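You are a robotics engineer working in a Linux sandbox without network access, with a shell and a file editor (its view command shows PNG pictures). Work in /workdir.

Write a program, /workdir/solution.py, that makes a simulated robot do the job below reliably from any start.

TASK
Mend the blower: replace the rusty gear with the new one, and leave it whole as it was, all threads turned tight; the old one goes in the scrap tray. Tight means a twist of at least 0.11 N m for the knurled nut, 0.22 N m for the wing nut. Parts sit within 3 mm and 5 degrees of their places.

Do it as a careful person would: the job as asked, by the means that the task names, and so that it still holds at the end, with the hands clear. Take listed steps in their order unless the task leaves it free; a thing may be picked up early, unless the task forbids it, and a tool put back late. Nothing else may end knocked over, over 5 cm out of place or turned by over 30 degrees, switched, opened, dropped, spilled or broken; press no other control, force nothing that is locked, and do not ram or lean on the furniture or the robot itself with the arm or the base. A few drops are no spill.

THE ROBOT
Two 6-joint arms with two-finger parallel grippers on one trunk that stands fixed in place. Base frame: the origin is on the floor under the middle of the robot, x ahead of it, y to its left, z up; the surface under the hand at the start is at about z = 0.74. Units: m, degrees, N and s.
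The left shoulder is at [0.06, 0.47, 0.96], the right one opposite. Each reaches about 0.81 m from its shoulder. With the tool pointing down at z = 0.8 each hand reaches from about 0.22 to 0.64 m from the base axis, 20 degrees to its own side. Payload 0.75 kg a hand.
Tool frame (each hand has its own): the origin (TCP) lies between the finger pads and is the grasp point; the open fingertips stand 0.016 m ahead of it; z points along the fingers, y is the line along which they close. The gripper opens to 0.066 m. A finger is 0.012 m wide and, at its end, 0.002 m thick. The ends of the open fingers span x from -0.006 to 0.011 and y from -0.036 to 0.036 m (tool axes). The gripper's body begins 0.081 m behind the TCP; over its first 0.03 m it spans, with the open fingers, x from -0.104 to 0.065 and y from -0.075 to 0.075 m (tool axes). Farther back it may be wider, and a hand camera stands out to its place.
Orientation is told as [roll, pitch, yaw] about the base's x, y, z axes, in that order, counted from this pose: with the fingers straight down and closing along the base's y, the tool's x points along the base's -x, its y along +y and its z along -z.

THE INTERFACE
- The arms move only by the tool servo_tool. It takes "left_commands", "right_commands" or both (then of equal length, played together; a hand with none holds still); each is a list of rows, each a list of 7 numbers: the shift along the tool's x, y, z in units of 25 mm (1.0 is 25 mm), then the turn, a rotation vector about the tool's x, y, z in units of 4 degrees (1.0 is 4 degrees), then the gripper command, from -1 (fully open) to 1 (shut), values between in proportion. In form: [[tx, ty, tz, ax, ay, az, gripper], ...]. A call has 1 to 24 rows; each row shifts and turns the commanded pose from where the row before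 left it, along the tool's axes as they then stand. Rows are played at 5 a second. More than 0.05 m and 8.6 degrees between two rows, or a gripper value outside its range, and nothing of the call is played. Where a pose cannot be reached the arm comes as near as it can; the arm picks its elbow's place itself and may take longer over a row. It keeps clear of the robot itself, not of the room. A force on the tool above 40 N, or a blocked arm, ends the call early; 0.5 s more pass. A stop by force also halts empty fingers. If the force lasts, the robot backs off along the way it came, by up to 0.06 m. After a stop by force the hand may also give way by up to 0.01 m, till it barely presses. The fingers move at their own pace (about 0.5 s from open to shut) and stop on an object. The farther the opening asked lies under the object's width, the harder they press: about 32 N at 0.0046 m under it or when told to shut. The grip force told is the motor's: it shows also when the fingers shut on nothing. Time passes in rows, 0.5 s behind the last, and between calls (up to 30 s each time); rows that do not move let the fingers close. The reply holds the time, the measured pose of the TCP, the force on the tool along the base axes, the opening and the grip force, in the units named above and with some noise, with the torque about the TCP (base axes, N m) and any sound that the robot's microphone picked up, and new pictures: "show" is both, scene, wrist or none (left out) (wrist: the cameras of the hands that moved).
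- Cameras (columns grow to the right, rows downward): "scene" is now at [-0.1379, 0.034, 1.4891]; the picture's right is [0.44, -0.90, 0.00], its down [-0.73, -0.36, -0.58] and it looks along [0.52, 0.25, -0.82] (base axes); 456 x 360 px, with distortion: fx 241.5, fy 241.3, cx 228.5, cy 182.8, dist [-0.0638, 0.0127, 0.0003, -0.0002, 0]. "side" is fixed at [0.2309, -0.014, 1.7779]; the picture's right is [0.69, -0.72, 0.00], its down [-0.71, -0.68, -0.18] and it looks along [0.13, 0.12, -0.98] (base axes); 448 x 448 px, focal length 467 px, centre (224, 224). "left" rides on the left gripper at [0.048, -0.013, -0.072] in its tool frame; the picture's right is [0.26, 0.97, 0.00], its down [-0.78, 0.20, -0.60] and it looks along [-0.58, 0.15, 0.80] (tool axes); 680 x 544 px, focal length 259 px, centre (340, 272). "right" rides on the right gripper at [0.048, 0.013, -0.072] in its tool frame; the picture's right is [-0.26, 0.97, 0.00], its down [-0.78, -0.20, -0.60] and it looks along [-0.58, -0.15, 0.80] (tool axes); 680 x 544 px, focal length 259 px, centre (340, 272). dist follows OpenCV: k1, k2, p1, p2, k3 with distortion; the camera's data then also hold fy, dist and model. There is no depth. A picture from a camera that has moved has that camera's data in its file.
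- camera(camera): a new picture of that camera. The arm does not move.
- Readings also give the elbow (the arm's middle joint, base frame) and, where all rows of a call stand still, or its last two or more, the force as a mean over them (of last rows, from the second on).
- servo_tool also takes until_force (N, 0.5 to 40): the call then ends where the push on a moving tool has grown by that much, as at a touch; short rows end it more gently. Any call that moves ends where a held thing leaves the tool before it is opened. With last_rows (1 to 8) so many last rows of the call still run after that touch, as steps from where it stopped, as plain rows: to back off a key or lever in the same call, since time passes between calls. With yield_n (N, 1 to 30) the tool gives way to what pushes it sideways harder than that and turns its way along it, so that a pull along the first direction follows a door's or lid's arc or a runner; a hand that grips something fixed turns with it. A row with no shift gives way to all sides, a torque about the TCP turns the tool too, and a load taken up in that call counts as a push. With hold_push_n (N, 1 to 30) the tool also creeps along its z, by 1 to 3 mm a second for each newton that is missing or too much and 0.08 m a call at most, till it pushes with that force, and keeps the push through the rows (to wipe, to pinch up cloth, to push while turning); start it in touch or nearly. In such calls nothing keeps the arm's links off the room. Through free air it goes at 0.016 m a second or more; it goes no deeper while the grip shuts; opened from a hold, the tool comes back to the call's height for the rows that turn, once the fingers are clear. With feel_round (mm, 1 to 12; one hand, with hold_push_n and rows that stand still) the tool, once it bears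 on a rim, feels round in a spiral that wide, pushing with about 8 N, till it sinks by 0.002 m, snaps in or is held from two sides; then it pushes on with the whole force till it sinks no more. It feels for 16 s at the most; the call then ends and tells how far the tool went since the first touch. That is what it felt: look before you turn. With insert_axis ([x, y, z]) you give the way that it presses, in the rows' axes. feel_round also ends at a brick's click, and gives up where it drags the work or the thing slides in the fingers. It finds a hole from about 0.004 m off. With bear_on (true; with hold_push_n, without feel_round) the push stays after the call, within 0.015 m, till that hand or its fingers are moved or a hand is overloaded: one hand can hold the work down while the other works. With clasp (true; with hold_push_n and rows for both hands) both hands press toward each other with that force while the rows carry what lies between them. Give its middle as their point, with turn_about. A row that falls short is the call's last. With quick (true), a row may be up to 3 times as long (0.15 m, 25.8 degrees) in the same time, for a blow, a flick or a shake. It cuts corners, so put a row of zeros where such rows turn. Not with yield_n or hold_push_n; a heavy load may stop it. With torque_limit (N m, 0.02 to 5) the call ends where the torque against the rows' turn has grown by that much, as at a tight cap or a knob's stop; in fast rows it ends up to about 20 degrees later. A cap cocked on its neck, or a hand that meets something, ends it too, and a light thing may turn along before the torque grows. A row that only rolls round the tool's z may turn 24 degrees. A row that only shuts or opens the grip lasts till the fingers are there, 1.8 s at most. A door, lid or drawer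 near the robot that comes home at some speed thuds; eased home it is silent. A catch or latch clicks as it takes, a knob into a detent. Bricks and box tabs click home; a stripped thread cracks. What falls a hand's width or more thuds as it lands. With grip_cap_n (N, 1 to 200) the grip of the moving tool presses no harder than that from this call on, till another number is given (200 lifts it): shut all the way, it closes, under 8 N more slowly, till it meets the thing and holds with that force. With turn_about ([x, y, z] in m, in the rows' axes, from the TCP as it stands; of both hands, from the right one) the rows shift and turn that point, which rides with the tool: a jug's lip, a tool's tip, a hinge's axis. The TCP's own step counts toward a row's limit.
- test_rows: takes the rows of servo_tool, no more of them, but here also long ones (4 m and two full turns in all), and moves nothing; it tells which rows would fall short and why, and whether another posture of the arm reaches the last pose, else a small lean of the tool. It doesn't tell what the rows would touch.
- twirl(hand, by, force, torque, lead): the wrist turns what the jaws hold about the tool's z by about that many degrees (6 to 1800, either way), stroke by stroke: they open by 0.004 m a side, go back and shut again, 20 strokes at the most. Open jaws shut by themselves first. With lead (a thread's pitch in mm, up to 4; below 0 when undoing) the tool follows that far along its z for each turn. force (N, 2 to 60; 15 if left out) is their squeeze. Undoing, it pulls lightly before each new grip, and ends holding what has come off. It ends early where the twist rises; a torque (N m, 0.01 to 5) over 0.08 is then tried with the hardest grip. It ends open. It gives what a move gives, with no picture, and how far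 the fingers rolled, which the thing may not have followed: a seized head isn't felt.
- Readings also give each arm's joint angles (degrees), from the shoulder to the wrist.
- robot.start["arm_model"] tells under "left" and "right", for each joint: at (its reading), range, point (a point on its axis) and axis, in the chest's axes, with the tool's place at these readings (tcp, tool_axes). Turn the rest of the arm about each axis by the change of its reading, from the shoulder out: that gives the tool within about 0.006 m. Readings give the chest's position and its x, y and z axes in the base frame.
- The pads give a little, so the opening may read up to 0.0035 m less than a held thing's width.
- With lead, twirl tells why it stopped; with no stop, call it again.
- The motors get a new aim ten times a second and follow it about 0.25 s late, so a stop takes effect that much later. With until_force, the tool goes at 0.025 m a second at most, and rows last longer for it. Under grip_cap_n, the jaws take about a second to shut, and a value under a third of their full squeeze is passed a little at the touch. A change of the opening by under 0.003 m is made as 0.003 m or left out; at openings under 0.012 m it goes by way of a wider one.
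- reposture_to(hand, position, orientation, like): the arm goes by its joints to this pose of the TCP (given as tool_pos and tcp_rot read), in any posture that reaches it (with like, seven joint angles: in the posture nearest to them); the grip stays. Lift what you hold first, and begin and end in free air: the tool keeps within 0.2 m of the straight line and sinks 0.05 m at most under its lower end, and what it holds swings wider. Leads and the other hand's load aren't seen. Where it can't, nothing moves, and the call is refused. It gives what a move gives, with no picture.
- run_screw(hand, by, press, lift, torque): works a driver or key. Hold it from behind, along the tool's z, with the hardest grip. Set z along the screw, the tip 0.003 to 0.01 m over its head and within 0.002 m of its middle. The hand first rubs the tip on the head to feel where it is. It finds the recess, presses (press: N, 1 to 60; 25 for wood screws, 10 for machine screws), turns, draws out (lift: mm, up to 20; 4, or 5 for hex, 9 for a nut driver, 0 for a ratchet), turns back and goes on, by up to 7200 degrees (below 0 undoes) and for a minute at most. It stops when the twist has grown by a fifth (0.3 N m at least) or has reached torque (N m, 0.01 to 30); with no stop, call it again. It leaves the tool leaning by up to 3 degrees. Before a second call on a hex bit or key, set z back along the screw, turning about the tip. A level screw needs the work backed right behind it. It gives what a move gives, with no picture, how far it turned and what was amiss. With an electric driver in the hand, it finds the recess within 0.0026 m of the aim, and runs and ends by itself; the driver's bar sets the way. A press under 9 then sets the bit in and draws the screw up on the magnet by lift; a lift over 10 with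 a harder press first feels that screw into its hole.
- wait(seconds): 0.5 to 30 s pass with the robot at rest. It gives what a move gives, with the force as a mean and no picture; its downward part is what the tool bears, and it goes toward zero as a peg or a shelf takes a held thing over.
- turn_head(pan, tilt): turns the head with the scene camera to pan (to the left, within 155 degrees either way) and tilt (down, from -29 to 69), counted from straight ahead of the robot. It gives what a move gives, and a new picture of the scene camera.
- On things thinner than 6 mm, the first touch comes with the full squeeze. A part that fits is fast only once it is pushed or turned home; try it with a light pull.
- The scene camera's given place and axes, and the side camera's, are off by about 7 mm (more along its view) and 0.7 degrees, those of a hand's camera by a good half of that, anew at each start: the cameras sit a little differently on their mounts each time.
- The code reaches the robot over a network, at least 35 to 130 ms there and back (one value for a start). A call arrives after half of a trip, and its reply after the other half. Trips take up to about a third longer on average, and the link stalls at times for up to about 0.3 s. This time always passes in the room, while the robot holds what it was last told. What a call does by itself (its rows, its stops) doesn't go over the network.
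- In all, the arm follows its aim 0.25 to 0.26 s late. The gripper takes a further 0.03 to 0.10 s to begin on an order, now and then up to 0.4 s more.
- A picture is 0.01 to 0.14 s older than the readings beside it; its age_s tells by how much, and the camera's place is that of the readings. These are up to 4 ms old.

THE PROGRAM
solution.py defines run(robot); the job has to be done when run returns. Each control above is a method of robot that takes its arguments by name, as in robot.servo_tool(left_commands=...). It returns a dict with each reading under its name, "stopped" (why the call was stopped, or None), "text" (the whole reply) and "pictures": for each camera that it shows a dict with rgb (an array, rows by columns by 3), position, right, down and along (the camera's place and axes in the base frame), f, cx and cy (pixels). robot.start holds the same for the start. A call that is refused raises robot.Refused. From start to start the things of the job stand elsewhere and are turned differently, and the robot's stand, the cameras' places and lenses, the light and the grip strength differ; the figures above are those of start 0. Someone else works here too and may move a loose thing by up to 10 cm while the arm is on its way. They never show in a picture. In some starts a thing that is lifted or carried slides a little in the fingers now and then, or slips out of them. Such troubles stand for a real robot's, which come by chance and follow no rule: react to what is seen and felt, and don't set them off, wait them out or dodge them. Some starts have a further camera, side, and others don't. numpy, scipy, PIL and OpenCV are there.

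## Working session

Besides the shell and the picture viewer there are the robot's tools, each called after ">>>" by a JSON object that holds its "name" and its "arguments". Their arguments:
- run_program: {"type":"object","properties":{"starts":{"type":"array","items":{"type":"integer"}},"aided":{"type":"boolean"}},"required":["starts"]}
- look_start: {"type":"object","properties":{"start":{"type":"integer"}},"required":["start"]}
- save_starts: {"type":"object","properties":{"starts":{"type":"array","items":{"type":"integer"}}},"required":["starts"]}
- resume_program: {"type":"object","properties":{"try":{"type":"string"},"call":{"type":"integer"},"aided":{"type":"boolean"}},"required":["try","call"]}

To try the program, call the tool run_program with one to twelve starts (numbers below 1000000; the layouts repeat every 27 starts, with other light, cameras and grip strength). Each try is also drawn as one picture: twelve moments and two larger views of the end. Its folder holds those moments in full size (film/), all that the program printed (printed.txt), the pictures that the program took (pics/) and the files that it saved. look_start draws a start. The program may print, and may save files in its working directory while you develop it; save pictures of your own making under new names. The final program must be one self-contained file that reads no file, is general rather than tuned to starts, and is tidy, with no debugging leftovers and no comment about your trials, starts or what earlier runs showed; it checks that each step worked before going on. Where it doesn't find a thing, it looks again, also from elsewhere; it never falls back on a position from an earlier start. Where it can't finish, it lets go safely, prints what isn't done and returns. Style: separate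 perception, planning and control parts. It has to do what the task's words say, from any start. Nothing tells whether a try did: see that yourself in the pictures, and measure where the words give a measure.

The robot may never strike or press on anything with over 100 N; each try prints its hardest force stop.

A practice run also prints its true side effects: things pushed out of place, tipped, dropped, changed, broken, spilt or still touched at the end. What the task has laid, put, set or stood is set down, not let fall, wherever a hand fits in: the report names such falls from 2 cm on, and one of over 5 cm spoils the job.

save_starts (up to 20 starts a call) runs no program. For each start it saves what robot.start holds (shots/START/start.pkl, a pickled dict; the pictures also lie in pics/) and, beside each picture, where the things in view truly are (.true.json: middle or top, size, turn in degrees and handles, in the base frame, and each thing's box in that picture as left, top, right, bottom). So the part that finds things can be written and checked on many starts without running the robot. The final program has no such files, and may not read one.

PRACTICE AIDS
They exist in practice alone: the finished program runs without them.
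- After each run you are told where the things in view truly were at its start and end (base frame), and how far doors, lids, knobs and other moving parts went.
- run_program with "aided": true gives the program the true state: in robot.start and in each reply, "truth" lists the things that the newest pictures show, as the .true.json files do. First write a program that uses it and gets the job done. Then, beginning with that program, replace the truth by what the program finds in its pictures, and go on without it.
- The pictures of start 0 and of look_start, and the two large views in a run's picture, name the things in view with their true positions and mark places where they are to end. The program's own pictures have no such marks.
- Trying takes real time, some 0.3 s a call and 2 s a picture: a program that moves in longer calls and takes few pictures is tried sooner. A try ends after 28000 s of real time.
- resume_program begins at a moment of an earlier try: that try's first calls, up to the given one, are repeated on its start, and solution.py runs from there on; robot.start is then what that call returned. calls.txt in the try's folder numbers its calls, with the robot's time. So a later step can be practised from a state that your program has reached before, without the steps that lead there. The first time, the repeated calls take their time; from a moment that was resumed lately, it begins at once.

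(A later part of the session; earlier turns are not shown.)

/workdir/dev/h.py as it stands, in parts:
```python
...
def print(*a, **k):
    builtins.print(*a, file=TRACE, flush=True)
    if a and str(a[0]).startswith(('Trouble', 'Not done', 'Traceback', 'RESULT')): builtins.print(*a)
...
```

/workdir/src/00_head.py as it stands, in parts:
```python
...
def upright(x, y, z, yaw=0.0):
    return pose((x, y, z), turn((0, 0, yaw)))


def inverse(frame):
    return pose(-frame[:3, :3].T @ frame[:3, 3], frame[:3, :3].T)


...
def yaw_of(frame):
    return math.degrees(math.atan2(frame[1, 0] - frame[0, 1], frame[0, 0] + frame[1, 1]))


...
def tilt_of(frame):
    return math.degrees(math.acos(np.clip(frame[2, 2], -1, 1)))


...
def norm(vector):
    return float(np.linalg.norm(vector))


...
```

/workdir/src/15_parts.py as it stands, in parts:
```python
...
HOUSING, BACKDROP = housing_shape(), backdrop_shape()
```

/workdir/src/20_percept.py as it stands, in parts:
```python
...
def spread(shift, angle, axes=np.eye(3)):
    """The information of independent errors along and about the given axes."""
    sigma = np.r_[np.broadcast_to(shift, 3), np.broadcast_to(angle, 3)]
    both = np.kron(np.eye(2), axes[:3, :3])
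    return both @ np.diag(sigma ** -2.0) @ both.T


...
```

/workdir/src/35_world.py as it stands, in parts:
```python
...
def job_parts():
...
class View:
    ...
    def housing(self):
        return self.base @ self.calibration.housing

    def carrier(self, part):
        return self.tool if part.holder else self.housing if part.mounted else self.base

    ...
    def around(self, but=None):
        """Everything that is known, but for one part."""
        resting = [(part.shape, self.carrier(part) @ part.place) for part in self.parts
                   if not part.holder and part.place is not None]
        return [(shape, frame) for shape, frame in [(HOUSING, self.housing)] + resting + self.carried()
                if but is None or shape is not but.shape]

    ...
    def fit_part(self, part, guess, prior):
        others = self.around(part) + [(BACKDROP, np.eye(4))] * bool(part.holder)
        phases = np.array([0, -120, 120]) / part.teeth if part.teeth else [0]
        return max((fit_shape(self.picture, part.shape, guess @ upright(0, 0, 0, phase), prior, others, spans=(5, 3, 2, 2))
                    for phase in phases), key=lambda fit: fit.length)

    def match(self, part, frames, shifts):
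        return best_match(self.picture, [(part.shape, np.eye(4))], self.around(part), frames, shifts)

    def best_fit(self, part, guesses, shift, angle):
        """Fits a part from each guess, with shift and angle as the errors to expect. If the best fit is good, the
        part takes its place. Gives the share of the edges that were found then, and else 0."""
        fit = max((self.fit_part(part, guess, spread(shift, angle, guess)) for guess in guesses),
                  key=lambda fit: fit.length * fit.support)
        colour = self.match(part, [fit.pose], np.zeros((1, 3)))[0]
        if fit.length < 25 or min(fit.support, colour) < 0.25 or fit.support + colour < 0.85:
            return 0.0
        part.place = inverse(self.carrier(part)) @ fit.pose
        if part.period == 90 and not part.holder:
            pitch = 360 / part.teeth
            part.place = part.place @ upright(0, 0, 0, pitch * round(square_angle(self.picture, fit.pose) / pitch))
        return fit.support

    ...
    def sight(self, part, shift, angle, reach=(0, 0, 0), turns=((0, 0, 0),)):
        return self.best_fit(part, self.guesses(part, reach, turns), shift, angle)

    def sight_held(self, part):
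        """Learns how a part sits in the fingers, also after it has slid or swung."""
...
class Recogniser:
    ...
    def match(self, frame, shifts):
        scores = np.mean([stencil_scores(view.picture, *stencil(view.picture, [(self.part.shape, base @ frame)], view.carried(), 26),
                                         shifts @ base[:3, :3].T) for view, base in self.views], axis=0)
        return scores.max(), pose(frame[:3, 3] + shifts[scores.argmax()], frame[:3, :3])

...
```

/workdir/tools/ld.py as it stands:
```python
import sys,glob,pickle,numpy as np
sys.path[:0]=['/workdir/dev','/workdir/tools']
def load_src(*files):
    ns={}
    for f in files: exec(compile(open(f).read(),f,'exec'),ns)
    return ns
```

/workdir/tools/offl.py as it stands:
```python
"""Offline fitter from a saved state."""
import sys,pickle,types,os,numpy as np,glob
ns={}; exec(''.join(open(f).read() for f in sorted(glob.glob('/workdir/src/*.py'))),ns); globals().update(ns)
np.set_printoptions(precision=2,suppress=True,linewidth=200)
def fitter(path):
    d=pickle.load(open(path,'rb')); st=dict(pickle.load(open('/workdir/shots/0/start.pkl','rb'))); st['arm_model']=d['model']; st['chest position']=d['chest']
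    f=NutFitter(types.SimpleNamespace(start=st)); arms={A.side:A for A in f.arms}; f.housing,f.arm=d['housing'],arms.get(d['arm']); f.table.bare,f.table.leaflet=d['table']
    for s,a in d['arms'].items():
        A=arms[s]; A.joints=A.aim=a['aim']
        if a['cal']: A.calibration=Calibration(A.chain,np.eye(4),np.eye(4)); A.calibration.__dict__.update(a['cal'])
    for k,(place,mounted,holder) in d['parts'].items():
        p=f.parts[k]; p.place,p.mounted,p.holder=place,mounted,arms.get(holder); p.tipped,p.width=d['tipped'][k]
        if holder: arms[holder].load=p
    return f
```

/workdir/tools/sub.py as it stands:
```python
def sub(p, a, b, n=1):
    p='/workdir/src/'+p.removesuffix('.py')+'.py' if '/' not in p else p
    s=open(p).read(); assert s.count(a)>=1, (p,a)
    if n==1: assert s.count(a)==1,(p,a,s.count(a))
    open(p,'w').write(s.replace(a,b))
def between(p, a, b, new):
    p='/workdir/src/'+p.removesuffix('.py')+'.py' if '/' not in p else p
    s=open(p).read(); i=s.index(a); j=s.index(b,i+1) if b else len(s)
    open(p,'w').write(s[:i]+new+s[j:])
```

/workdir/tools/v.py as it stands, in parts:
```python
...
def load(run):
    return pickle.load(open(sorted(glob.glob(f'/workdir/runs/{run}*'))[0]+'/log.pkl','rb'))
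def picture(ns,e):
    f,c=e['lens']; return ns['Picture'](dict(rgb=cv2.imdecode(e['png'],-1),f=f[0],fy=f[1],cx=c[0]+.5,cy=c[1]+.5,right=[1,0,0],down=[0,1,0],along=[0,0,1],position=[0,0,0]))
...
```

View /workdir/out/a.png

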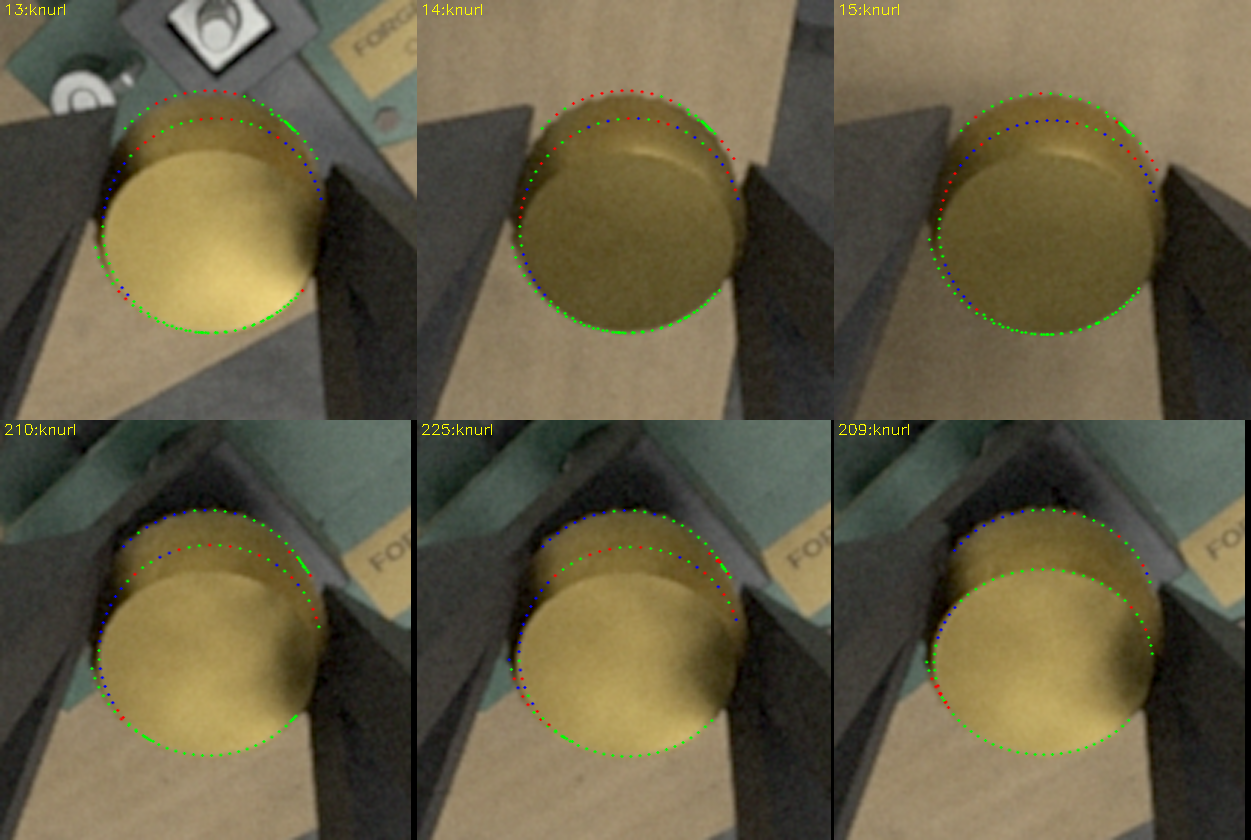

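```bash
cd /workdir; export PYTHONPATH=tools:$PYTHONPATH; python - <<'E'
from sub import *
sub('35_world','''        others = self.around(part) + [(BACKDROP, np.eye(4))] * bool(part.holder)
''','''        overhangs = part.holder is not None or part.mounted and part.period == 360
        others = self.around(part) + [(BACKDROP, np.eye(4))] * overhangs
''')
sub('35_world','''        """Fits a part from each guess, with shift and angle as the errors to expect. If the best fit is good, the
        part takes its place. Gives the share of the edges that were found then, and else 0."""
        fit = max((self.fit_part(part, guess, spread(shift, angle, guess)) for guess in guesses),
                  key=lambda fit: fit.length * fit.support)
''','''        """Fits a part from each guess, with shift and angle as the errors to expect; a change of tilt counts against a fit.
        If the best one is good, the part takes its place. Gives the share of the edges that were found then, and else 0."""
        before = inverse(self.carrier(part) @ part.place)
        fit = max((self.fit_part(part, guess, spread(shift, angle, guess)) for guess in guesses),
                  key=lambda fit: fit.length * fit.support * math.exp(-tilt_of(before @ fit.pose) / 40))
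''')
E
cat > tools/replay.py <<'E'
"""Offline views from a log."""
from offl import *
import v as V
class Logged(View):
    tool=base=housing=None
    def __init__(s,e):
        s.picture=V.picture(ns,e); s.tool,s.base,s.housing,s.opening=e['tool'],e['base'],e['housing'],e['opening']; s.arm='arm'; s.P=P=job_parts(); s.parts=list(P.values())
        for k,p in P.items():
            if k not in e['parts']: p.place=None; p.mounted=False; continue
            p.tipped=k in e['tipped']; p.holder='arm' if k in e['held'] else None
            h=inverse(s.housing)@e['parts'][k]
            p.mounted=p.holder is None and p.seat is not None and norm((h-p.seat)[:2,3])<6 and h[2,3]>45
            p.place=inverse(s.carrier(p))@e['parts'][k]
def log(run): return pickle.load(open(sorted(glob.glob(f'/workdir/runs/{run}'))[0]+'/log.pkl','rb'))
def true(e,name):
    t=e['truth']; t=t if isinstance(t,list) else t['things']
    return [x for x in t if x['name'] in name]
E
cat > /tmp/e.py <<'E'
from replay import *
cases='''064_start11 100 new;064_start13 126 bridge;064_start4 105 wheel;064_start4 124 bridge;064_start6 127 outer;064_start6 130 outer;065_start27 183 knurl;065_start28 137 outer;065_start29 13 knurl;065_start29 123 outer;065_start29 132 outer;065_start32 13 knurl;065_start32 122 bridge;065_start32 210 knurl;065_start32 225 knurl;065_start32 229 knurl;065_start40 119 bridge;065_start53 58 outer'''
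for c in cases.split(';'):
    run,i,k=c.split(); i=int(i); L=log(run); v=Logged(L[i]); p=v.P[k]
    e0=L[i-1]; p.place=inverse(e0['tool'])@e0['parts'][k]
    if k not in e0['held']: 
        p.place=inverse(v.tool)@v.housing@upright(*(inverse(v.housing)@L[i]['parts'][k])[:3,3]+(1.5,1,-0.5),yaw_of(inverse(v.housing)@L[i]['parts'][k]))
    r=v.sight_held(p); h=inverse(v.housing)@v.tool@p.place
    print(c,r,'tilt %.1f'%tilt_of(h),[x.get('tilt',0) for x in true(L[i],p.name)])
for run,idx in (('065_start30',range(189,198)),('065_start32',[202])):
    L=log(run)
    for i in idx:
        v=Logged(L[i]); p=v.P['crank']; p.place=upright(*p.seat[:3,3]+(0,0,1),yaw_of(p.place))
        r=v.sight(p,(0.8,0.8,1.5),3,turns=list(product([0],(0,3,6),range(-12,13,3))))
        print(run,i,'%.2f'%r,p.place[:3,3],'yaw %.1f tilt %.1f'%(yaw_of(p.place),tilt_of(p.place)),'col %.2f'%v.match(p,[v.housing@p.place],np.zeros((1,3)))[0])
E
python /tmp/e.py
```

```text
064_start11 100 new True tilt 7.6 [7]
064_start13 126 bridge True tilt 7.5 [8]
064_start4 105 wheel True tilt 3.3 [3, 0]
064_start4 124 bridge True tilt 8.0 [8]
064_start6 127 outer True tilt 0.7 [0, 0]
064_start6 130 outer True tilt 4.4 [0, 3]
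065_start27 183 knurl True tilt 0.0 [0]
065_start28 137 outer True tilt 0.4 [0, 0]
065_start29 13 knurl True tilt 4.3 [2]
065_start29 123 outer True tilt 4.9 [0, 1]
065_start29 132 outer True tilt 5.5 [0, 6]
065_start32 13 knurl True tilt 4.5 [2]
065_start32 122 bridge True tilt 7.7 [8]
065_start32 210 knurl True tilt 0.5 [0]
065_start32 225 knurl True tilt 0.7 [1]
065_start32 229 knurl True tilt 5.3 [5]
065_start40 119 bridge True tilt 7.7 [7]
065_start53 58 outer True tilt 9.1 [0, 11]
065_start30 189 0.89 [-39.56   0.02 119.53] yaw -90.2 tilt 6.3 col 0.59
065_start30 190 0.87 [-39.66   0.23 120.14] yaw -90.2 tilt 6.6 col 0.60
065_start30 191 0.80 [-39.48   0.29 119.64] yaw -90.2 tilt 6.4 col 0.53
065_start30 192 0.86 [-39.52   0.27 119.99] yaw -90.2 tilt 6.6 col 0.57
065_start30 193 0.82 [-39.49   0.33 119.75] yaw -90.2 tilt 6.4 col 0.52
065_start30 194 0.88 [-39.53   0.47 120.34] yaw -90.2 tilt 6.9 col 0.58
065_start30 195 0.80 [-39.59   0.27 119.69] yaw -90.2 tilt 6.5 col 0.50
065_start30 196 0.86 [-39.59   0.46 120.33] yaw -90.2 tilt 6.9 col 0.57
065_start30 197 0.81 [-39.58   0.3  119.69] yaw -90.2 tilt 6.4 col 0.53
065_start32 202 0.82 [-39.88  -0.05 119.56] yaw -89.5 tilt 6.2 col 0.60
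```

```bash
cd /workdir; sed -n '/SAVED s11/,/SAVED s13/p' runs/065_start29/trace.txt | grep -v "housing doubt" | cut -c1-165 | awk 'NR<=118'
```

```text
SAVED s11 call 784 t 971.3
 find outer wing nut [call 784 t 971]
   #120 outer wing nut sup 0.86 len 295 col 0.69 d [1.5 0.3 0.3] [-0.1  0.   0.7] at [ 127.2 -126.3   -4.2] yaw -121.2 tilt 0.1
 grasp outer wing nut [call 789 t 978]
   #121 outer wing nut sup 0.77 len 352 col 0.70 d [0.4 0.5 3.3] [ 0.  -0.1 -0. ] at [ 127.5 -126.9   -0.9] yaw -121.3 tilt 0.1
    lower True n=5 miss [-0.9 -0.7 -0.5  0.2] tool [ 126.8 -126.    23.1] sw -148 lean 0.4 op 29.8 push 1.1 Tz -0.07
   #122 outer wing nut sup 0.62 len 338 col 0.67 d [-0.7 -0.1  1. ] [-0. -0. -0.] at [ 127.7 -126.2    0.1] yaw -121.3 tilt 0.0
    lower True n=2 miss [ 0.5 -1.3  1.2  0.2] tool [ 126.4 -126.7   18.3] sw -148 lean 0.1 op 29.8 push 1.3 Tz -0.05
    settle True n=5 miss [-0.5 -0.2  0.7 -0.1] tool [ 127.5 -125.7   18.9] sw -148 lean 0.6 op 29.8 push -8.3 Tz -0.02
    grip 17.2 sq 28.2
   #123 outer wing nut (held) sup 0.69 len 329 col 0.69 d [ 0.2 -0.   0.2] [ 0.  -0.2  0.2] at [ 124.7 -128.4    9.2] yaw -121.2 tilt 1.1
   #123 outer wing nut (held) sup 0.72 len 360 col 0.68 d [ 3.6  0.6 -4.3] [-0.5 -5.9 -0.5] at [ 123.1 -131.9    5.2] yaw -121.8 tilt 6.8
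 park left [call 811 t 1007]
   #124 outer wing nut (held) sup 0.66 len 326 col 0.42 d [-0.1 -0.   0.3] [ 0.1 -0.1 -0.3] at [ 122.6 -131.6  162.5] yaw -122.1 tilt 7.3
   #124 outer wing nut (held) sup 0.68 len 325 col 0.39 d [-1.1 -0.2  0.5] [-0.1  3.5  0.1] at [ 122.9 -130.7  162.6] yaw -121.7 tilt 3.9
 set_down [call 815 t 1022]
   #126 outer wing nut (held) sup 0.85 len 407 col 0.70 d [-0.3  0.1  0.5] [0.3 0.1 0.2] at [-323.   -19.3   22.2] yaw -34.3 tilt 0.4
    lower False n=7 miss [-1.3  0.1  2.8  0.2] tool [-324.6  -18.    19.3] sw -115 lean 3.8 op 17.0 push 7.1 Tz 0.02
   #127 outer wing nut sup 0.82 len 363 col 0.68 d [-1.7  0.   1.2] [ 0.1 -0.1  0.2] at [-324.7  -18.3   -1.5] yaw -34.4 tilt 0.1
 find outer wing nut [call 828 t 1035]
   #128 outer wing nut sup 0.83 len 255 col 0.65 d [0.4 0.1 0.6] [ 0.  -0.   0.3] at [-324.3  -18.4   -0.8] yaw -34.1 tilt 0.0
 grasp outer wing nut [call 831 t 1040]
   #129 outer wing nut sup 0.77 len 320 col 0.71 d [-0.6 -0.3  0.6] [-0.  -0.1 -0.5] at [-325.   -18.4   -0.2] yaw -34.5 tilt 0.1
    lower True n=4 miss [ 1.8  0.9 -0.7  0.4] tool [-324.   -20.2   24. ] sw -119 lean 0.9 op 30.0 push 1.4 Tz 0.04
   #130 outer wing nut sup 0.78 len 420 col 0.74 d [ 0.4  0.  -1. ] [ 0.1 -0.1  0.1] at [-324.6  -18.6   -1.2] yaw -34.4 tilt 0.2
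    lower True n=3 miss [ 0.1  0.2 -0.  -0.3] tool [-324.4  -18.7   18.3] sw -118 lean 0.5 op 30.0 push 0.8 Tz -0.01
    settle True n=0 miss [ 0.1  0.2 -0.  -0.3] tool [-324.4  -18.7   18.3] sw -118 lean 0.5 op 30.0 push 0.8 Tz -0.01
    grip 17.6 sq 28.3
   #131 outer wing nut (held) sup 0.81 len 386 col 0.69 d [ 0.1  0.2 -0.1] [ 0.1 -1.2 -0.3] at [-326.   -19.3   12. ] yaw -34.8 tilt 1.4
 start_nut outer wing nut [call 845 t 1054]
   #132 outer wing nut (held) REJECTED sup 0.26 len 116 col 0.49 d [-0.6  0.  -0.3] [-0.5 -0.4 -0.5] at [ 71.5   1.  130.7] yaw -152.1 tilt 0.5
   #132 outer wing nut (held) sup 0.61 len 258 col 0.64 d [-3.7 -0.3 -1.6] [-0.8  5.2 -0.2] at [ 74.2   2.9 129.7] yaw -151.8 tilt 5.5
   #133 outer wing nut (held) sup 0.56 len 236 col 0.63 d [-0.  -0.1  0.2] [-0.6 -0.5 -0. ] at [ 69.3   1.1 115.1] yaw -151.7 tilt 0.8
   #133 outer wing nut (held) sup 0.58 len 245 col 0.65 d [-1.  -0.3 -0. ] [-1.3  3.2  0.3] at [ 70.1   1.7 115. ] yaw -151.4 tilt 3.2
    lower False n=3 miss [-0.4 -0.4 -1.4 -0.1] tool [ 66.8  -1.2 129.3] sw 168 lean 5.2 op 2.9 push 5.5 Tz 0.03
    grip 2.9 sq 28.2
Trouble: the outer wing nut slipped out of the fingers.
SAVED t01 call 858 t 1079.6
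 recover [call 858 t 1080]
 find_fallen outer wing nut [call 860 t 1083]
   #135 outer wing nut sup 0.83 len 295 col 0.75 d [-0.1  0.3 -6.5] [-1.3 -0.5  0.4] at [70.1 -0.1 94.5] yaw -151.0 tilt 1.4
 screw_down outer wing nut [call 863 t 1090]
   #136 outer wing nut sup 0.86 len 384 col 0.72 d [-0.4 -0.2 -0.5] [ 0.1 -0.1 -0.2] at [70.4  0.3 94.1] yaw -151.3 tilt 1.4
    settle True n=1 miss [-0.8 -0.1  1.5  0. ] tool [ 69.9   0.8 118.8] sw 167 lean 0.2 op 25.9 push 1.4 Tz 0.02
  unwound 1903 tool [ 70.6   1.6 123.8] sw -170 lean 0.2 op 25.9 push -1.8 Tz 0.02 z 93.3
   #137 outer wing nut sup 0.86 len 335 col 0.82 d [-0.   0.6 -0.3] [-0.2 -0.  -2.8] at [70.6  0.1 93. ] yaw -81.6 tilt 0.2
    settle True n=1 miss [-1.3  0.1 -0.6  0. ] tool [ 70.1   1.3 119.8] sw 59 lean 0.4 op 25.9 push 1.5 Tz 0.01
  unwound 1723 tool [ 70.3   2.7 123. ] sw -170 lean 0.3 op 25.9 push -1.9 Tz 0.04 z 92.6
   #138 outer wing nut sup 0.81 len 373 col 0.80 d [ 0.3 -0.6  1.1] [ 0.2  0.  -3.9] at [70.5  0.4 93.6] yaw 97.3 tilt 0.2
    settle False n=8 miss [ 4.  -2.1  1.6  0.1] tool [ 68.   -4.1 117.5] sw 59 lean 3.2 op 25.9 push -5.7 Tz 0.00
  unwound 1543 tool [ 67.8  -0.3 123.9] sw -170 lean 2.8 op 26.0 push -2.1 Tz 0.01 z 92.5
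   #139 outer wing nut sup 0.86 len 335 col 0.82 d [ 0.1 -0.1  0.1] [-0.   0.   3.6] at [70.  -0.1 92.5] yaw -75.5 tilt 0.0
    settle True n=1 miss [-0.8  0.4  0.6  0. ] tool [ 70.4   0.8 117.9] sw 58 lean 0.2 op 25.9 push 0.3 Tz 0.02
  unwound 1363 tool [ 71.1   2.  120.9] sw -170 lean 0.4 op 25.9 push -3.6 Tz 0.04 z 91.9
   #140 outer wing nut sup 0.83 len 344 col 0.80 d [ 0.4 -0.4  1.3] [ 0.2  0.1 -7.2] at [70.4  0.4 93.2] yaw 93.9 tilt 0.2
    settle True n=1 miss [0.2 0.  1.4 0. ] tool [ 70.   -0.1 117.1] sw 59 lean 0.2 op 25.9 push 0.1 Tz 0.02
  unwound 1183 tool [ 70.6   1.  121.5] sw -170 lean 0.2 op 25.9 push -2.4 Tz 0.02 z 91.9
   #141 outer wing nut sup 0.84 len 351 col 0.81 d [-0.2  0.4  1.1] [-0.2 -0.  -6.3] at [70.4  0.3 93.1] yaw -85.2 tilt 0.2
    settle True n=3 miss [-0.  -1.3  0.3 -0.1] tool [ 68.7  -0.  118.2] sw 59 lean 0.4 op 25.9 push 0.8 Tz 0.00
  unwound 1003 tool [ 68.8   1.1 122.8] sw -170 lean 0.4 op 25.9 push -2.1 Tz 0.01 z 91.9
   #142 outer wing nut sup 0.85 len 314 col 0.82 d [ 0.1 -0.4  0.3] [ 0.2 -0.   1.9] at [70.4  0.2 92.1] yaw 103.0 tilt 0.2
    settle True n=5 miss [ 1.2 -0.9  2.6  0.2] tool [ 69.1  -1.2 115.5] sw 59 lean 1.1 op 25.9 push -7.7 Tz 0.01
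  unwound 823 tool [ 71.4   0.8 121.5] sw -170 lean 0.5 op 25.9 push -1.8 Tz -0.01 z 91.4
   #143 outer wing nut sup 0.87 len 369 col 0.81 d [-0.5  0.3  0.9] [-0.2 -0.1 -7.1] at [70.3  0.5 92.3] yaw -86.0 tilt 0.2
    settle True n=1 miss [-0.4 -0.2  1.4  0.3] tool [ 69.8   0.4 116.4] sw 60 lean 0.6 op 25.9 push 0.4 Tz 0.06
  unwound 643 tool [ 71.4   2.  121.8] sw -170 lean 0.3 op 25.9 push -1.9 Tz 0.05 z 91.2
   #144 outer wing nut sup 0.85 len 376 col 0.82 d [ 0.2 -0.6  1.8] [ 0.2  0.  -9.2] at [70.6  0.2 93.1] yaw 92.0 tilt 0.2
    settle True n=4 miss [ 0.9 -0.8  2.7  0. ] tool [ 69.2  -1.  115.7] sw 59 lean 0.9 op 25.9 push -5.5 Tz 0.05
  unwound 463 tool [ 70.    0.4 119.9] sw -170 lean 0.8 op 25.9 push -2.1 Tz 0.06 z 91.8
   #145 outer wing nut sup 0.83 len 343 col 0.83 d [-0.   0.6  1.6] [-0.2 -0.  -2.8] at [70.6  0.1 93.4] yaw -81.8 tilt 0.2
    settle True n=1 miss [ 1.  -0.6 -2.3  0. ] tool [ 69.4  -1.  121. ] sw 59 lean 0.5 op 25.9 push 0.9 Tz 0.00
  unwound 283 tool [ 70.6  -0.6 124.7] sw -170 lean 0.5 op 25.9 push -2.8 Tz 0.04 z 92.1
   #146 outer wing nut sup 0.84 len 334 col 0.81 d [ 0.2 -0.4  0.3] [ 0.2  0.  -3.9] at [70.3  0.3 92.4] yaw 96.9 tilt 0.2
    settle True n=1 miss [0.2 0.3 2.2 0. ] tool [ 70.3  -0.2 116. ] sw 59 lean 0.6 op 25.9 push 1.7 Tz 0.01
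  unwound 103 tool [ 71.2   1.3 120.4] sw -170 lean 0.6 op 25.9 push -3.3 Tz 0.02 z 91.6
   #147 outer wing nut sup 0.86 len 415 col 0.79 d [-0.2  0.5  2. ] [-0.2 -0.1 -8.2] at [70.5  0.2 93.6] yaw -87.1 tilt 0.2
    settle True n=5 miss [ 1.3  0.2 -0.3  0. ] tool [ 70.2  -1.3 119.2] sw 59 lean 0.4 op 25.9 push -4.6 Tz -0.02
  unwound -77 tool [ 71.2  -0.3 123. ] sw -170 lean 0.5 op 25.9 push -3.0 Tz 0.00 z 92.3
   #148 outer wing nut sup 0.82 len 392 col 0.80 d [ 0.  -0.1  1.8] [ 0.1  0.  -6.7] at [70.1  0.1 94.1] yaw 94.1 tilt 0.1
    settle True n=1 miss [ 0.4 -0.4 -0.4 -0.1] tool [ 69.6  -0.4 119.8] sw 58 lean 0.5 op 25.9 push 0.6 Tz 0.01
  unwound -257 tool [ 70.5   0.6 124.3] sw -170 lean 0.5 op 25.9 push -2.7 Tz 0.00 z 92.8
   #149 outer wing nut sup 0.84 len 330 col 0.82 d [-0.1  0.5  0.1] [-0.2 -0.  -2.7] at [70.4  0.2 92.9] yaw -81.9 tilt 0.2
    settle True n=1 miss [ 0.6 -0.1  2.8  0. ] tool [ 69.9  -0.6 116.1] sw 58 lean 0.6 op 25.9 push 0.2 Tz 0.03
  unwound -437 tool [ 71.4  -0.2 120.9] sw -170 lean 0.6 op 25.9 push -2.2 Tz 0.02 z 92.2
   #150 outer wing nut sup 0.84 len 355 col 0.81 d [ 0.3 -0.4  1.1] [ 0.2  0.  -8.2] at [70.4  0.3 93.3] yaw 92.7 tilt 0.2
    settle True n=2 miss [ 0.5 -0.4  0.   0. ] tool [ 69.6  -0.5 118.7] sw 58 lean 0.2 op 25.9 push 1.7 Tz -0.03
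  unwound -617 tool [ 70.6   1.  123.1] sw -170 lean 0.4 op 25.9 push -2.7 Tz 0.00 z 92.2
   #151 outer wing nut sup 0.84 len 393 col 0.80 d [-0.2  0.4  2.7] [-0.2 -0.  -6.9] at [70.4  0.2 94.8] yaw -86.3 tilt 0.2
    settle True n=4 miss [ 0.7 -0.2 -1.1  0. ] tool [ 69.8  -0.7 121.2] sw 58 lean 0.7 op 25.9 push -6.5 Tz 0.03
  unwound -797 tool [ 71.4   0.4 128. ] sw -170 lean 0.6 op 25.9 push -0.4 Tz -0.02 z 93.5
   #152 outer wing nut sup 0.77 len 353 col 0.81 d [ 0.2 -0.5 -0. ] [ 0.2  0.  -5.8] at [70.5  0.3 93.5] yaw 94.8 tilt 0.2
    settle True n=5 miss [0.3 0.1 2.3 0.1] tool [ 70.1  -0.3 117.2] sw 58 lean 0.7 op 25.9 push -7.5 Tz 0.04
  unwound -977 tool [ 71.4   0.4 121.1] sw -170 lean 0.6 op 25.9 push -2.5 Tz 0.00 z 92.9
   #153 outer wing nut sup 0.85 len 359 col 0.81 d [-0.1  0.5 -0. ] [-0.2 -0.  -8. ] at [70.5  0.2 92.9] yaw -87.2 tilt 0.2
    settle True n=5 miss [0.1 1.2 0.3 0.2] tool [ 71.2  -0.1 118.6] sw 58 lean 0.3 op 25.9 push -8.1 Tz 0.00
  unwound -1157 tool [ 73.    0.3 123.3] sw -171 lean 0.3 op 25.9 push -1.9 Tz 0.06 z 92.3
   #154 outer wing nut sup 0.84 len 419 col 0.81 d [ 0.3 -0.5  1.8] [  0.2   0.  -15.6] at [70.5  0.2 94.1] yaw 84.7 tilt 0.2
    settle True n=5 miss [-0.1 -1.5  1.5 -0.1] tool [ 68.5   0.1 117.9] sw 58 lean 0.6 op 25.9 push -6.8 Tz 0.01
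  unwound -1337 tool [ 70.5   1.7 124.2] sw -170 lean 0.5 op 25.9 push -1.8 Tz 0.00 z 92.8
   #155 outer wing nut sup 0.86 len 353 col 0.81 d [-0.   0.4 -0.1] [-0.2  0.  -5.1] at [70.4  0.1 92.7] yaw -84.1 tilt 0.2
    settle True n=2 miss [ 0.3  0.3 -1.5  0. ] tool [ 70.3  -0.3 120.2] sw 59 lean 0.2 op 25.9 push 0.6 Tz 0.05
  unwound -1517 tool [ 71.3   0.8 125. ] sw -170 lean 0.2 op 25.9 push -2.2 Tz 0.01 z 92.1
   #156 outer wing nut sup 0.87 len 392 col 0.81 d [ 0.4 -0.5  1.2] [ 0.2  0.1 -7.9] at [70.5  0.4 93.4] yaw 93.3 tilt 0.2
    settle True n=6 miss [ 1.1 -0.7  3.   0. ] tool [ 69.3  -1.1 115.8] sw 59 lean 0.8 op 25.9 push -6.3 Tz 0.04
  unwound -1697 tool [ 70.8  -0.7 120.3] sw -170 lean 0.7 op 25.9 push -2.2 Tz 0.04 z 92.2
   #157 outer wing nut sup 0.84 len 340 col 0.81 d [-0.2  0.5  0.2] [-0.2 -0.  -5.3] at [70.4  0.3 92.4] yaw -84.1 tilt 0.2
    settle True n=5 miss [ 0.5 -0.1 -0.1  0. ] tool [ 69.9  -0.5 118.4] sw 59 lean 0.7 op 25.9 push -5.4 Tz -0.02
  unwound -1877 tool [ 71.5   0.2 122.1] sw -170 lean 0.5 op 25.9 push -2.3 Tz 0.03 z 91.7
   #158 outer wing nut sup 0.85 len 419 col 0.80 d [-0.5  0.2  2.2] [-0.  -0.1 -8.3] at [69.8 -0.5 93.9] yaw 92.6 tilt 0.1
    settle True n=6 miss [ 0.2  0.  -1.   0.3] tool [ 70.   -0.2 120.2] sw 58 lean 0.6 op 25.9 push -5.9 Tz 0.00
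  unwound -2057 tool [ 71.4   1.  124.2] sw -170 lean 0.5 op 25.9 push -2.3 Tz 0.05 z 92.6
   #159 outer wing nut sup 0.86 len 388 col 0.81 d [-0.2  0.2  1.2] [-0.1 -0.  -6.9] at [70.1  0.2 93.8] yaw -86.1 tilt 0.1
    settle True n=1 miss [-0.   0.7  1.2 -0.1] tool [ 70.7   0.  117.9] sw 58 lean 0.6 op 25.9 push 0.1 Tz 0.00
  unwound -2237 tool [ 71.9   0.4 122.4] sw -170 lean 0.6 op 25.9 push -1.9 Tz 0.03 z 92.6
Trouble: the outer wing nut does not get tight.
SAVED t02 call 1155 t 1549.4
 recover [call 1155 t 1549]
 screw_down outer wing nut [call 1157 t 1552]
```

```bash
cd /workdir; export PYTHONPATH=tools:$PYTHONPATH; sed -n '/SAVED t03/,/SAVED s12/p' runs/065_start29/trace.txt | grep -v "housing doubt" | cut -c1-165 | head -60; python - <<'E'
from replay import *
L=log('065_start29')
for i in list(range(131,140))+[150,160,170,180,183,184,185,186,187,188,189,190,191,192,193,194]:
    print(i,[(x['centre'],x['yaw'],x.get('tilt'),x.get('foot_top_z')) for x in true(L[i],'wing nut') if x['centre'][2]>0.8])
E
python tools/v.py 065_start29 132:outer 133:outer 134:outer 135:outer 136:outer 140:outer  sc=420 cols=3 m=30
```

```text
SAVED t03 call 1463 t 2013.8
 recover [call 1463 t 2014]
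 screw_down outer wing nut [call 1465 t 2016]
   #184 outer wing nut sup 0.86 len 426 col 0.81 d [ 0.1 -0.   0. ] [  0.1  -0.  -13. ] at [70.   0.1 95.1] yaw 88.5 tilt 0.1
    settle True n=4 miss [ 0.3 -0.4  1.8  0.1] tool [ 69.6  -0.3 119.3] sw 60 lean 0.5 op 25.9 push -7.3 Tz 0.02
  unwound -6736 tool [ 72.2   0.3 127.3] sw -169 lean 0.5 op 26.0 push -1.5 Tz 0.08 z 94.5
   #185 outer wing nut sup 0.87 len 425 col 0.82 d [-0.   0.1  0. ] [ -0.1   0.  -11.8] at [70.1  0.  94.5] yaw -90.2 tilt 0.1
    settle True n=5 miss [-0.7  0.1  0.3 -0.1] tool [ 70.1   0.7 120.3] sw 60 lean 0.6 op 25.9 push -7.1 Tz 0.04
  unwound -6916 tool [ 72.    0.4 126.6] sw -169 lean 0.6 op 26.0 push -0.1 Tz 0.07 z 93.9
   #186 outer wing nut sup 0.86 len 416 col 0.82 d [0.  0.1 0. ] [  0.1  -0.  -10.8] at [69.9  0.  94. ] yaw 90.9 tilt 0.1
    settle True n=7 miss [ 1.3  0.3 -0.3  0.1] tool [ 70.3  -1.3 120.2] sw 60 lean 0.8 op 25.9 push -8.4 Tz 0.04
  unwound -7096 tool [ 70.7  -1.5 125.3] sw -169 lean 1.2 op 26.1 push -3.0 Tz 0.12 z 93.4
   #187 outer wing nut sup 0.84 len 388 col 0.79 d [-0.1  0.1  0.1] [-0.1 -0.  -4. ] at [70.1  0.1 93.5] yaw -82.6 tilt 0.1
    settle True n=5 miss [ 0.  -0.2  1.2  0. ] tool [ 69.8  -0.  118.2] sw 60 lean 0.5 op 25.9 push -6.9 Tz -0.03
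   [1521] stopped in row 11 (left hand): the torque grew by the amount asked; the commanded pose is now the measured one []
  unwound -7128 tool [ 72.9   0.7 125.3] sw -21 lean 0.2 op 25.9 push -2.6 Tz -0.06 z 93.3
 tighten outer wing nut [call 1521 t 2098]
  unwound -7129 tool [ 72.8   0.7 125.2] sw -22 lean 0.2 op 25.9 push -1.2 Tz 0.17 z 93.3
  unwound -7130 tool [ 72.9   0.6 125.2] sw -23 lean 0.2 op 25.9 push -3.2 Tz 0.37 z 93.3
  unwound -7132 tool [ 72.8   0.6 125.1] sw -25 lean 0.2 op 26.0 push -0.7 Tz 0.43 z 93.3
  unwound -7134 tool [ 72.9   0.5 125.1] sw -27 lean 0.2 op 26.1 push -2.3 Tz 0.43 z 93.3
  unwound -7136 tool [ 72.9   0.4 125.2] sw -29 lean 0.1 op 26.2 push -0.4 Tz 0.52 z 93.3
  unwound -7137 tool [ 72.9   0.3 125.1] sw -30 lean 0.2 op 26.2 push 0.2 Tz 0.51 z 93.3
  unwound -7139 tool [ 72.9   0.2 125.2] sw -32 lean 0.1 op 26.3 push -1.3 Tz 0.61 z 93.3
   #188 outer wing nut sup 0.88 len 344 col 0.78 d [0.2 0.1 0.7] [-0.   0.   6.2] at [70.  -0.2 93.9] yaw -115.2 tilt 0.0
Done: put on the outer wing nut.
SAVED s12 call 1532 t 2107.8
131 []
132 [([0.433, 0.044, 0.877], 117.0, 6, [0.863, 0.89])]
133 [([0.431, 0.048, 0.863], 117.0, 7, [0.848, 0.877])]
134 [([0.43, 0.05, 0.85], 119.0, 27, [0.829, 0.87])]
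135 [([0.432, 0.045, 0.846], 119.0, 0, [0.834, 0.858])]
136 [([0.432, 0.045, 0.846], 119.0, 0, [0.834, 0.858])]
137 [([0.432, 0.045, 0.846], -172.0, 0, [0.834, 0.858])]
138 [([0.432, 0.045, 0.846], 7.0, 0, [0.834, 0.858])]
139 [([0.431, 0.045, 0.846], -166.0, 0, [0.834, 0.858])]
150 [([0.432, 0.045, 0.846], 3.0, 0, [0.834, 0.858])]
160 [([0.432, 0.045, 0.846], -1.0, 0, [0.834, 0.858])]
170 [([0.432, 0.045, 0.846], 4.0, 0, [0.834, 0.858])]
180 [([0.432, 0.046, 0.85], 6.0, 0, [0.838, 0.862])]
183 [([0.432, 0.046, 0.848], -176.0, 0, [0.836, 0.86])]
184 [([0.432, 0.046, 0.848], -2.0, 0, [0.836, 0.86])]
185 [([0.432, 0.046, 0.847], 179.0, 0, [0.835, 0.859])]
186 [([0.432, 0.046, 0.847], 1.0, 0, [0.835, 0.859])]
187 [([0.432, 0.046, 0.846], -173.0, 0, [0.834, 0.858])]
188 [([0.432, 0.046, 0.846], 154.0, 0, [0.834, 0.858])]
189 [([0.432, 0.046, 0.846], 154.0, 0, [0.834, 0.858])]
190 [([0.432, 0.046, 0.846], 154.0, 0, [0.834, 0.858])]
191 [([0.432, 0.046, 0.846], 154.0, 0, [0.834, 0.858])]
192 [([0.432, 0.046, 0.846], 154.0, 0, [0.834, 0.858])]
193 [([0.437, 0.201, 0.882], -48.0, 1, [0.869, 0.894]), ([0.432, 0.046, 0.846], 154.0, 0, [0.834, 0.858])]
194 [([0.437, 0.2, 0.872], -49.0, 1, [0.859, 0.884]), ([0.432, 0.046, 0.846], 154.0, 0, [0.834, 0.858])]
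```

View /workdir/out/a.png

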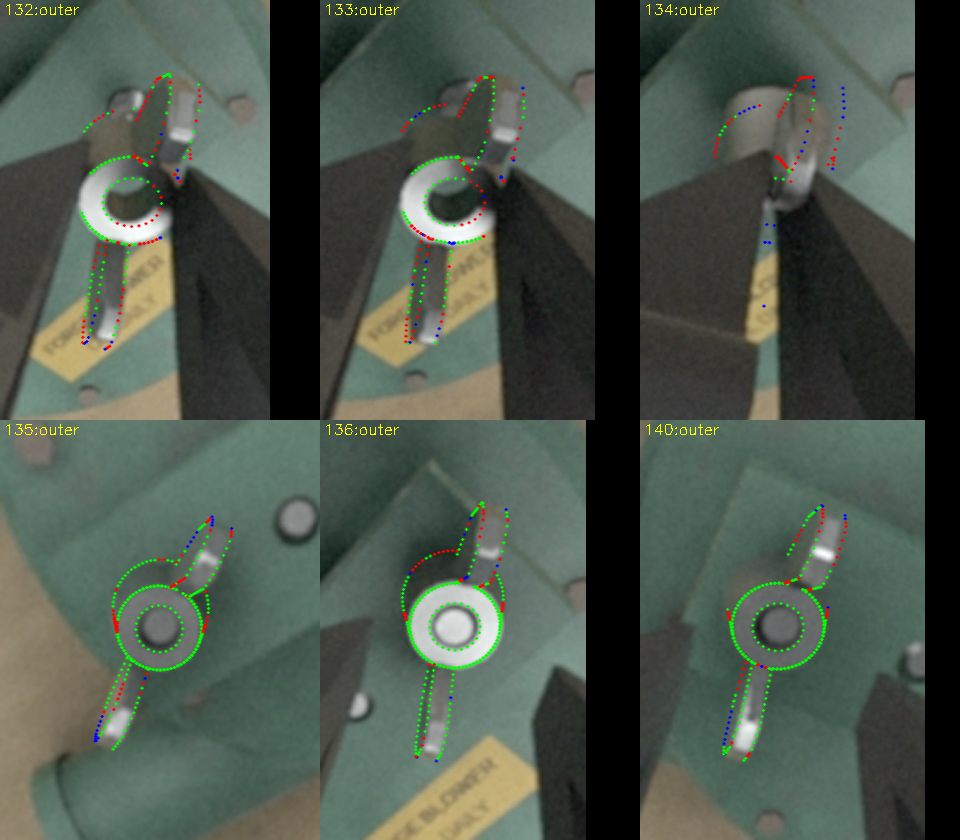

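```bash
cd /workdir; t(){ echo "== $1 $2"; grep -v "housing doubt" runs/065_start$1/trace.txt | grep -B${3:-7} -A${4:-3} -m1 "$2" | cut -c1-175; }; t 29 "did not get down" 6 4; t 32 "did not get down" 6 4; t 40 "wheel is not where" 6 6; t 35 "is not where" 6 8; t 27 "cannot be made" 12 16
```

```text
== 29 did not get down
 grasp knurled nut [call 1769 t 2409]
   #223 knurled nut sup 0.90 len 254 col 0.84 d [ 0.8 -0.1  0.2] [-0. -0. -0.] at [-171.3    0.9   -2. ] yaw 179.0 tilt 0.0
    lower True n=5 miss [ 0.4  0.4 -0.4 -0.1] tool [-170.9    0.5   21.4] sw 41 lean 0.4 op 51.7 push 1.1 Tz -0.04
   #224 knurled nut sup 0.80 len 288 col 0.81 d [ 0.1 -0.1  0.4] [0. 0. 0.] at [-171.5    1.    -1.6] yaw 179.0 tilt 0.0
    lower False n=1 miss [ 0.1  0.7 -3.5  0.1] tool [-170.7    1.    20.9] sw 40 lean 0.2 op 51.7 push 5.3 Tz -0.10
    settle False n=2 miss [-1.8  1.1 -3.1  0.8] tool [-170.3    2.9   20.4] sw 40 lean 0.4 op 51.7 push 13.4 Tz -0.46
Trouble: the hand did not get down to the knurled nut.
SAVED t04 call 1781 t 2420.2
 recover [call 1781 t 2420]
 find knurled nut [call 1783 t 2424]
   #225 knurled nut sup 0.85 len 172 col 0.83 d [-1.1  0.1 -1.4] [-0. -0.  0.] at [-170.4    1.    -3. ] yaw 179.0 tilt 0.0
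== 32 did not get down
    settle True n=1 miss [0.2 1.2 0.8 0. ] tool [ 71.1  -0.3 124.5] sw -47 lean 1.9 op 26.1 push -0.2 Tz -0.01
  unwound 1791 tool [ 69.4  -1.  123.3] sw 169 lean 1.4 op 26.2 push -2.7 Tz -0.05 z 100.0
   #53 outer wing nut sup 0.83 len 408 col 0.74 d [ 0.2 -0.1 -0.9] [  0.    0.1 -11.8] at [70.2 -0.1 99. ] yaw -20.7 tilt 0.1
   #54 outer wing nut sup 0.84 len 392 col 0.76 d [ 0.1 -0.2 -0.1] [ 0.   0.  -0.1] at [70.  -0.2 99.4] yaw -20.8 tilt 0.1
    lower True n=4 miss [ 0.7 -1.1  1.4  0.2] tool [ 68.8  -0.6 117.5] sw -59 lean 1.3 op 30.1 push -0.0 Tz -0.02
    settle False n=8 miss [1.2 0.1 3.1 0.1] tool [ 70.   -1.2 115.8] sw -59 lean 1.3 op 30.1 push -7.7 Tz -0.04
Trouble: the hand did not get down to the outer wing nut.
SAVED t01 call 405 t 522.8
 recover [call 405 t 523]
 unscrew outer wing nut [call 407 t 525]
   #55 outer wing nut sup 0.83 len 399 col 0.75 d [-0.1 -0.1  0.5] [0. 0. 0.] at [69.9 -0.1 99.9] yaw -20.7 tilt 0.0
== 40 wheel is not where
Done: put on the new gear.
SAVED s09 call 640 t 789.4
 find crank wheel [call 640 t 789]
   #94 crank wheel sup 0.79 len 416 col 0.84 d [-0.5  0.1 -0.4] [ 0.1  0.1 -0. ] at [-394.6 -284.3   -0.5] yaw 62.9 tilt 0.1
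 grasp crank wheel [call 645 t 798]
   #95 crank wheel REJECTED sup 0.00 len 0 col -0.07 d [ 0. -0.  0.] [0. 0. 3.] at [-394.6 -284.3   -0.5] yaw 65.9 tilt 0.0
Trouble: the crank wheel is not where it was.
SAVED t01 call 648 t 801.3
 recover [call 648 t 801]
 find crank wheel [call 650 t 805]
   #96 crank wheel REJECTED sup 0.00 len 0 col 0.01 d [-0. -0.  0.] [ 0.  -0.  -0.1] at [-394.6 -284.3   -0.5] yaw 62.7 tilt 0.0
   #97 search crank wheel True 0.69 [451.32 560.02] cpu 0.2
   #98 crank wheel sup 0.64 len 254 col 0.81 d [ 2.3 -1.3  1.8] [ 0.  -0.   2.9] at [-450.4 -221.1    1.7] yaw 126.0 tilt 0.0
== 35 is not where
 find new gear [call 573 t 680]
   #76 new gear REJECTED sup 0.09 len 30 col 0.62 d [-24.3 -22.3   3.2] [ 0.  -0.  -0.1] at [-248.9   -7.6    3. ] yaw 81.6 tilt 0.0
   #77 search new gear True 0.71 [439.49 437.57] cpu 0.2
   #78 new gear sup 0.68 len 168 col 0.80 d [ 0.5 -0.   0. ] [ 0.  -0.  -6.5] at [-247.2  -11.6   -0.1] yaw 75.1 tilt 0.0
 grasp new gear [call 585 t 700]
   #79 new gear REJECTED sup 0.03 len 12 col -0.05 d [ 0.2 -0.2  0.1] [-0.   0.   0.5] at [-247.   -11.4    0.1] yaw 75.6 tilt 0.0
Trouble: the new gear is not where it was.
SAVED t01 call 588 t 703.6
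 recover [call 588 t 704]
 find new gear [call 590 t 707]
   #80 new gear REJECTED sup 0.10 len 24 col 0.23 d [-22.4 -25.6   1.7] [ 0.   0.  -3.2] at [-229.7  -40.8    1.6] yaw 71.9 tilt 0.0
   #81 search new gear True 0.60 [399.28 404.89] cpu 0.2
   #82 new gear sup 0.66 len 169 col 0.80 d [1.4 0.1 0.4] [ 0.   0.  -6.4] at [-220.6  -55.2    0.3] yaw 75.3 tilt 0.0
 grasp new gear [call 598 t 715]
   #83 new gear sup 0.68 len 272 col 0.79 d [-0.3  0.2  1.1] [ 0.   0.  -0.4] at [-220.8  -55.4    1.4] yaw 74.9 tilt 0.0
== 27 cannot be made
   #208 rusty gear sup 0.68 len 253 col 0.37 d [-1.4 -0.8 -0.2] [0.  0.  0.5] at [-99.6 206.    2.8] yaw -6.3 tilt 0.0
 grasp rusty gear [call 1395 t 1763]
   #209 rusty gear sup 0.57 len 258 col 0.33 d [-0.5  0.2 -0.9] [-0.  -0.  -0.1] at [-100.1  206.3    1.9] yaw -6.4 tilt 0.0
    lower True n=5 miss [1.3 0.  2.  0.4] tool [-100.6  205.1   41.9] sw 149 lean 0.1 op 29.8 push 0.1 Tz 0.04
   #210 rusty gear sup 0.56 len 248 col 0.31 d [-0.4 -0.9 -0.7] [ 0.   0.1 -0.1] at [-100.6  205.4    1.2] yaw -6.5 tilt 0.1
    lower True n=2 miss [-0.8 -1.1  2.  -0.2] tool [-101.3  206.6   37.2] sw 149 lean 0.2 op 29.8 push -0.5 Tz 0.01
    settle True n=4 miss [ 0.8  0.1 -0.7 -0.2] tool [-100.9  204.7   39.9] sw 149 lean 0.3 op 29.8 push -7.6 Tz 0.00
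    grip 15.0 sq 29.0
   #211 rusty gear (held) REJECTED sup 0.18 len 69 col 0.27 d [0.1 0.3 0.1] [ 0.3 -0.   0.1] at [-103.   203.3   12.1] yaw -6.4 tilt 0.6
   #211 rusty gear (held) REJECTED sup 0.22 len 125 col 0.26 d [-3.2 -1.3  0.3] [-8.5 14.  -0.6] at [-106.2  202.2   13.4] yaw -7.1 tilt 17.2
   #212 rusty gear (held) REJECTED sup 0.13 len 49 col 0.23 d [-0.3  0.   0.2] [ 0.  -0.3  0.1] at [-103.4  203.1   12.2] yaw -6.3 tilt 0.7
   #212 rusty gear (held) REJECTED sup 0.25 len 125 col 0.24 d [-1.3 -1.3  0.5] [-6.  11.5  3. ] at [-104.3  201.9   12.9] yaw -3.5 tilt 13.7
Trouble: the rusty gear cannot be made out in the fingers.
SAVED t02 call 1416 t 1784.2
 recover [call 1416 t 1784]
 park [call 1416 t 1784]
   [1417] stopped in row 1 (left hand): the held thing left the tool; the commanded pose is now the measured one []
Trouble: the left arm was stopped on its way.
SAVED t03 call 1417 t 1796.3
 recover [call 1417 t 1796]
    grip 0.0 sq 22.7
Trouble: the rusty gear slipped out of the fingers.
 find_fallen rusty gear [call 1421 t 1802]
 find rusty gear [call 1421 t 1802]
   #213 search rusty gear True 0.63 [588.11 389.25] cpu 3.5
   #215 recognise rusty gear True score 11.2 tilt 1 at [588. 389. 759.] true: off [-1. 10. -2.] tilt 0 cpu 11
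 find scrap tray [call 1431 t 1825]
   #216 scrap tray sup 0.70 len 283 col 0.78 d [-23.   -0.5  -0.5] [-0.1  0.  -0.1] at [ 194.1 -240.9   -2.9] yaw 161.7 tilt 0.1
 find rusty gear [call 1436 t 1844]
```

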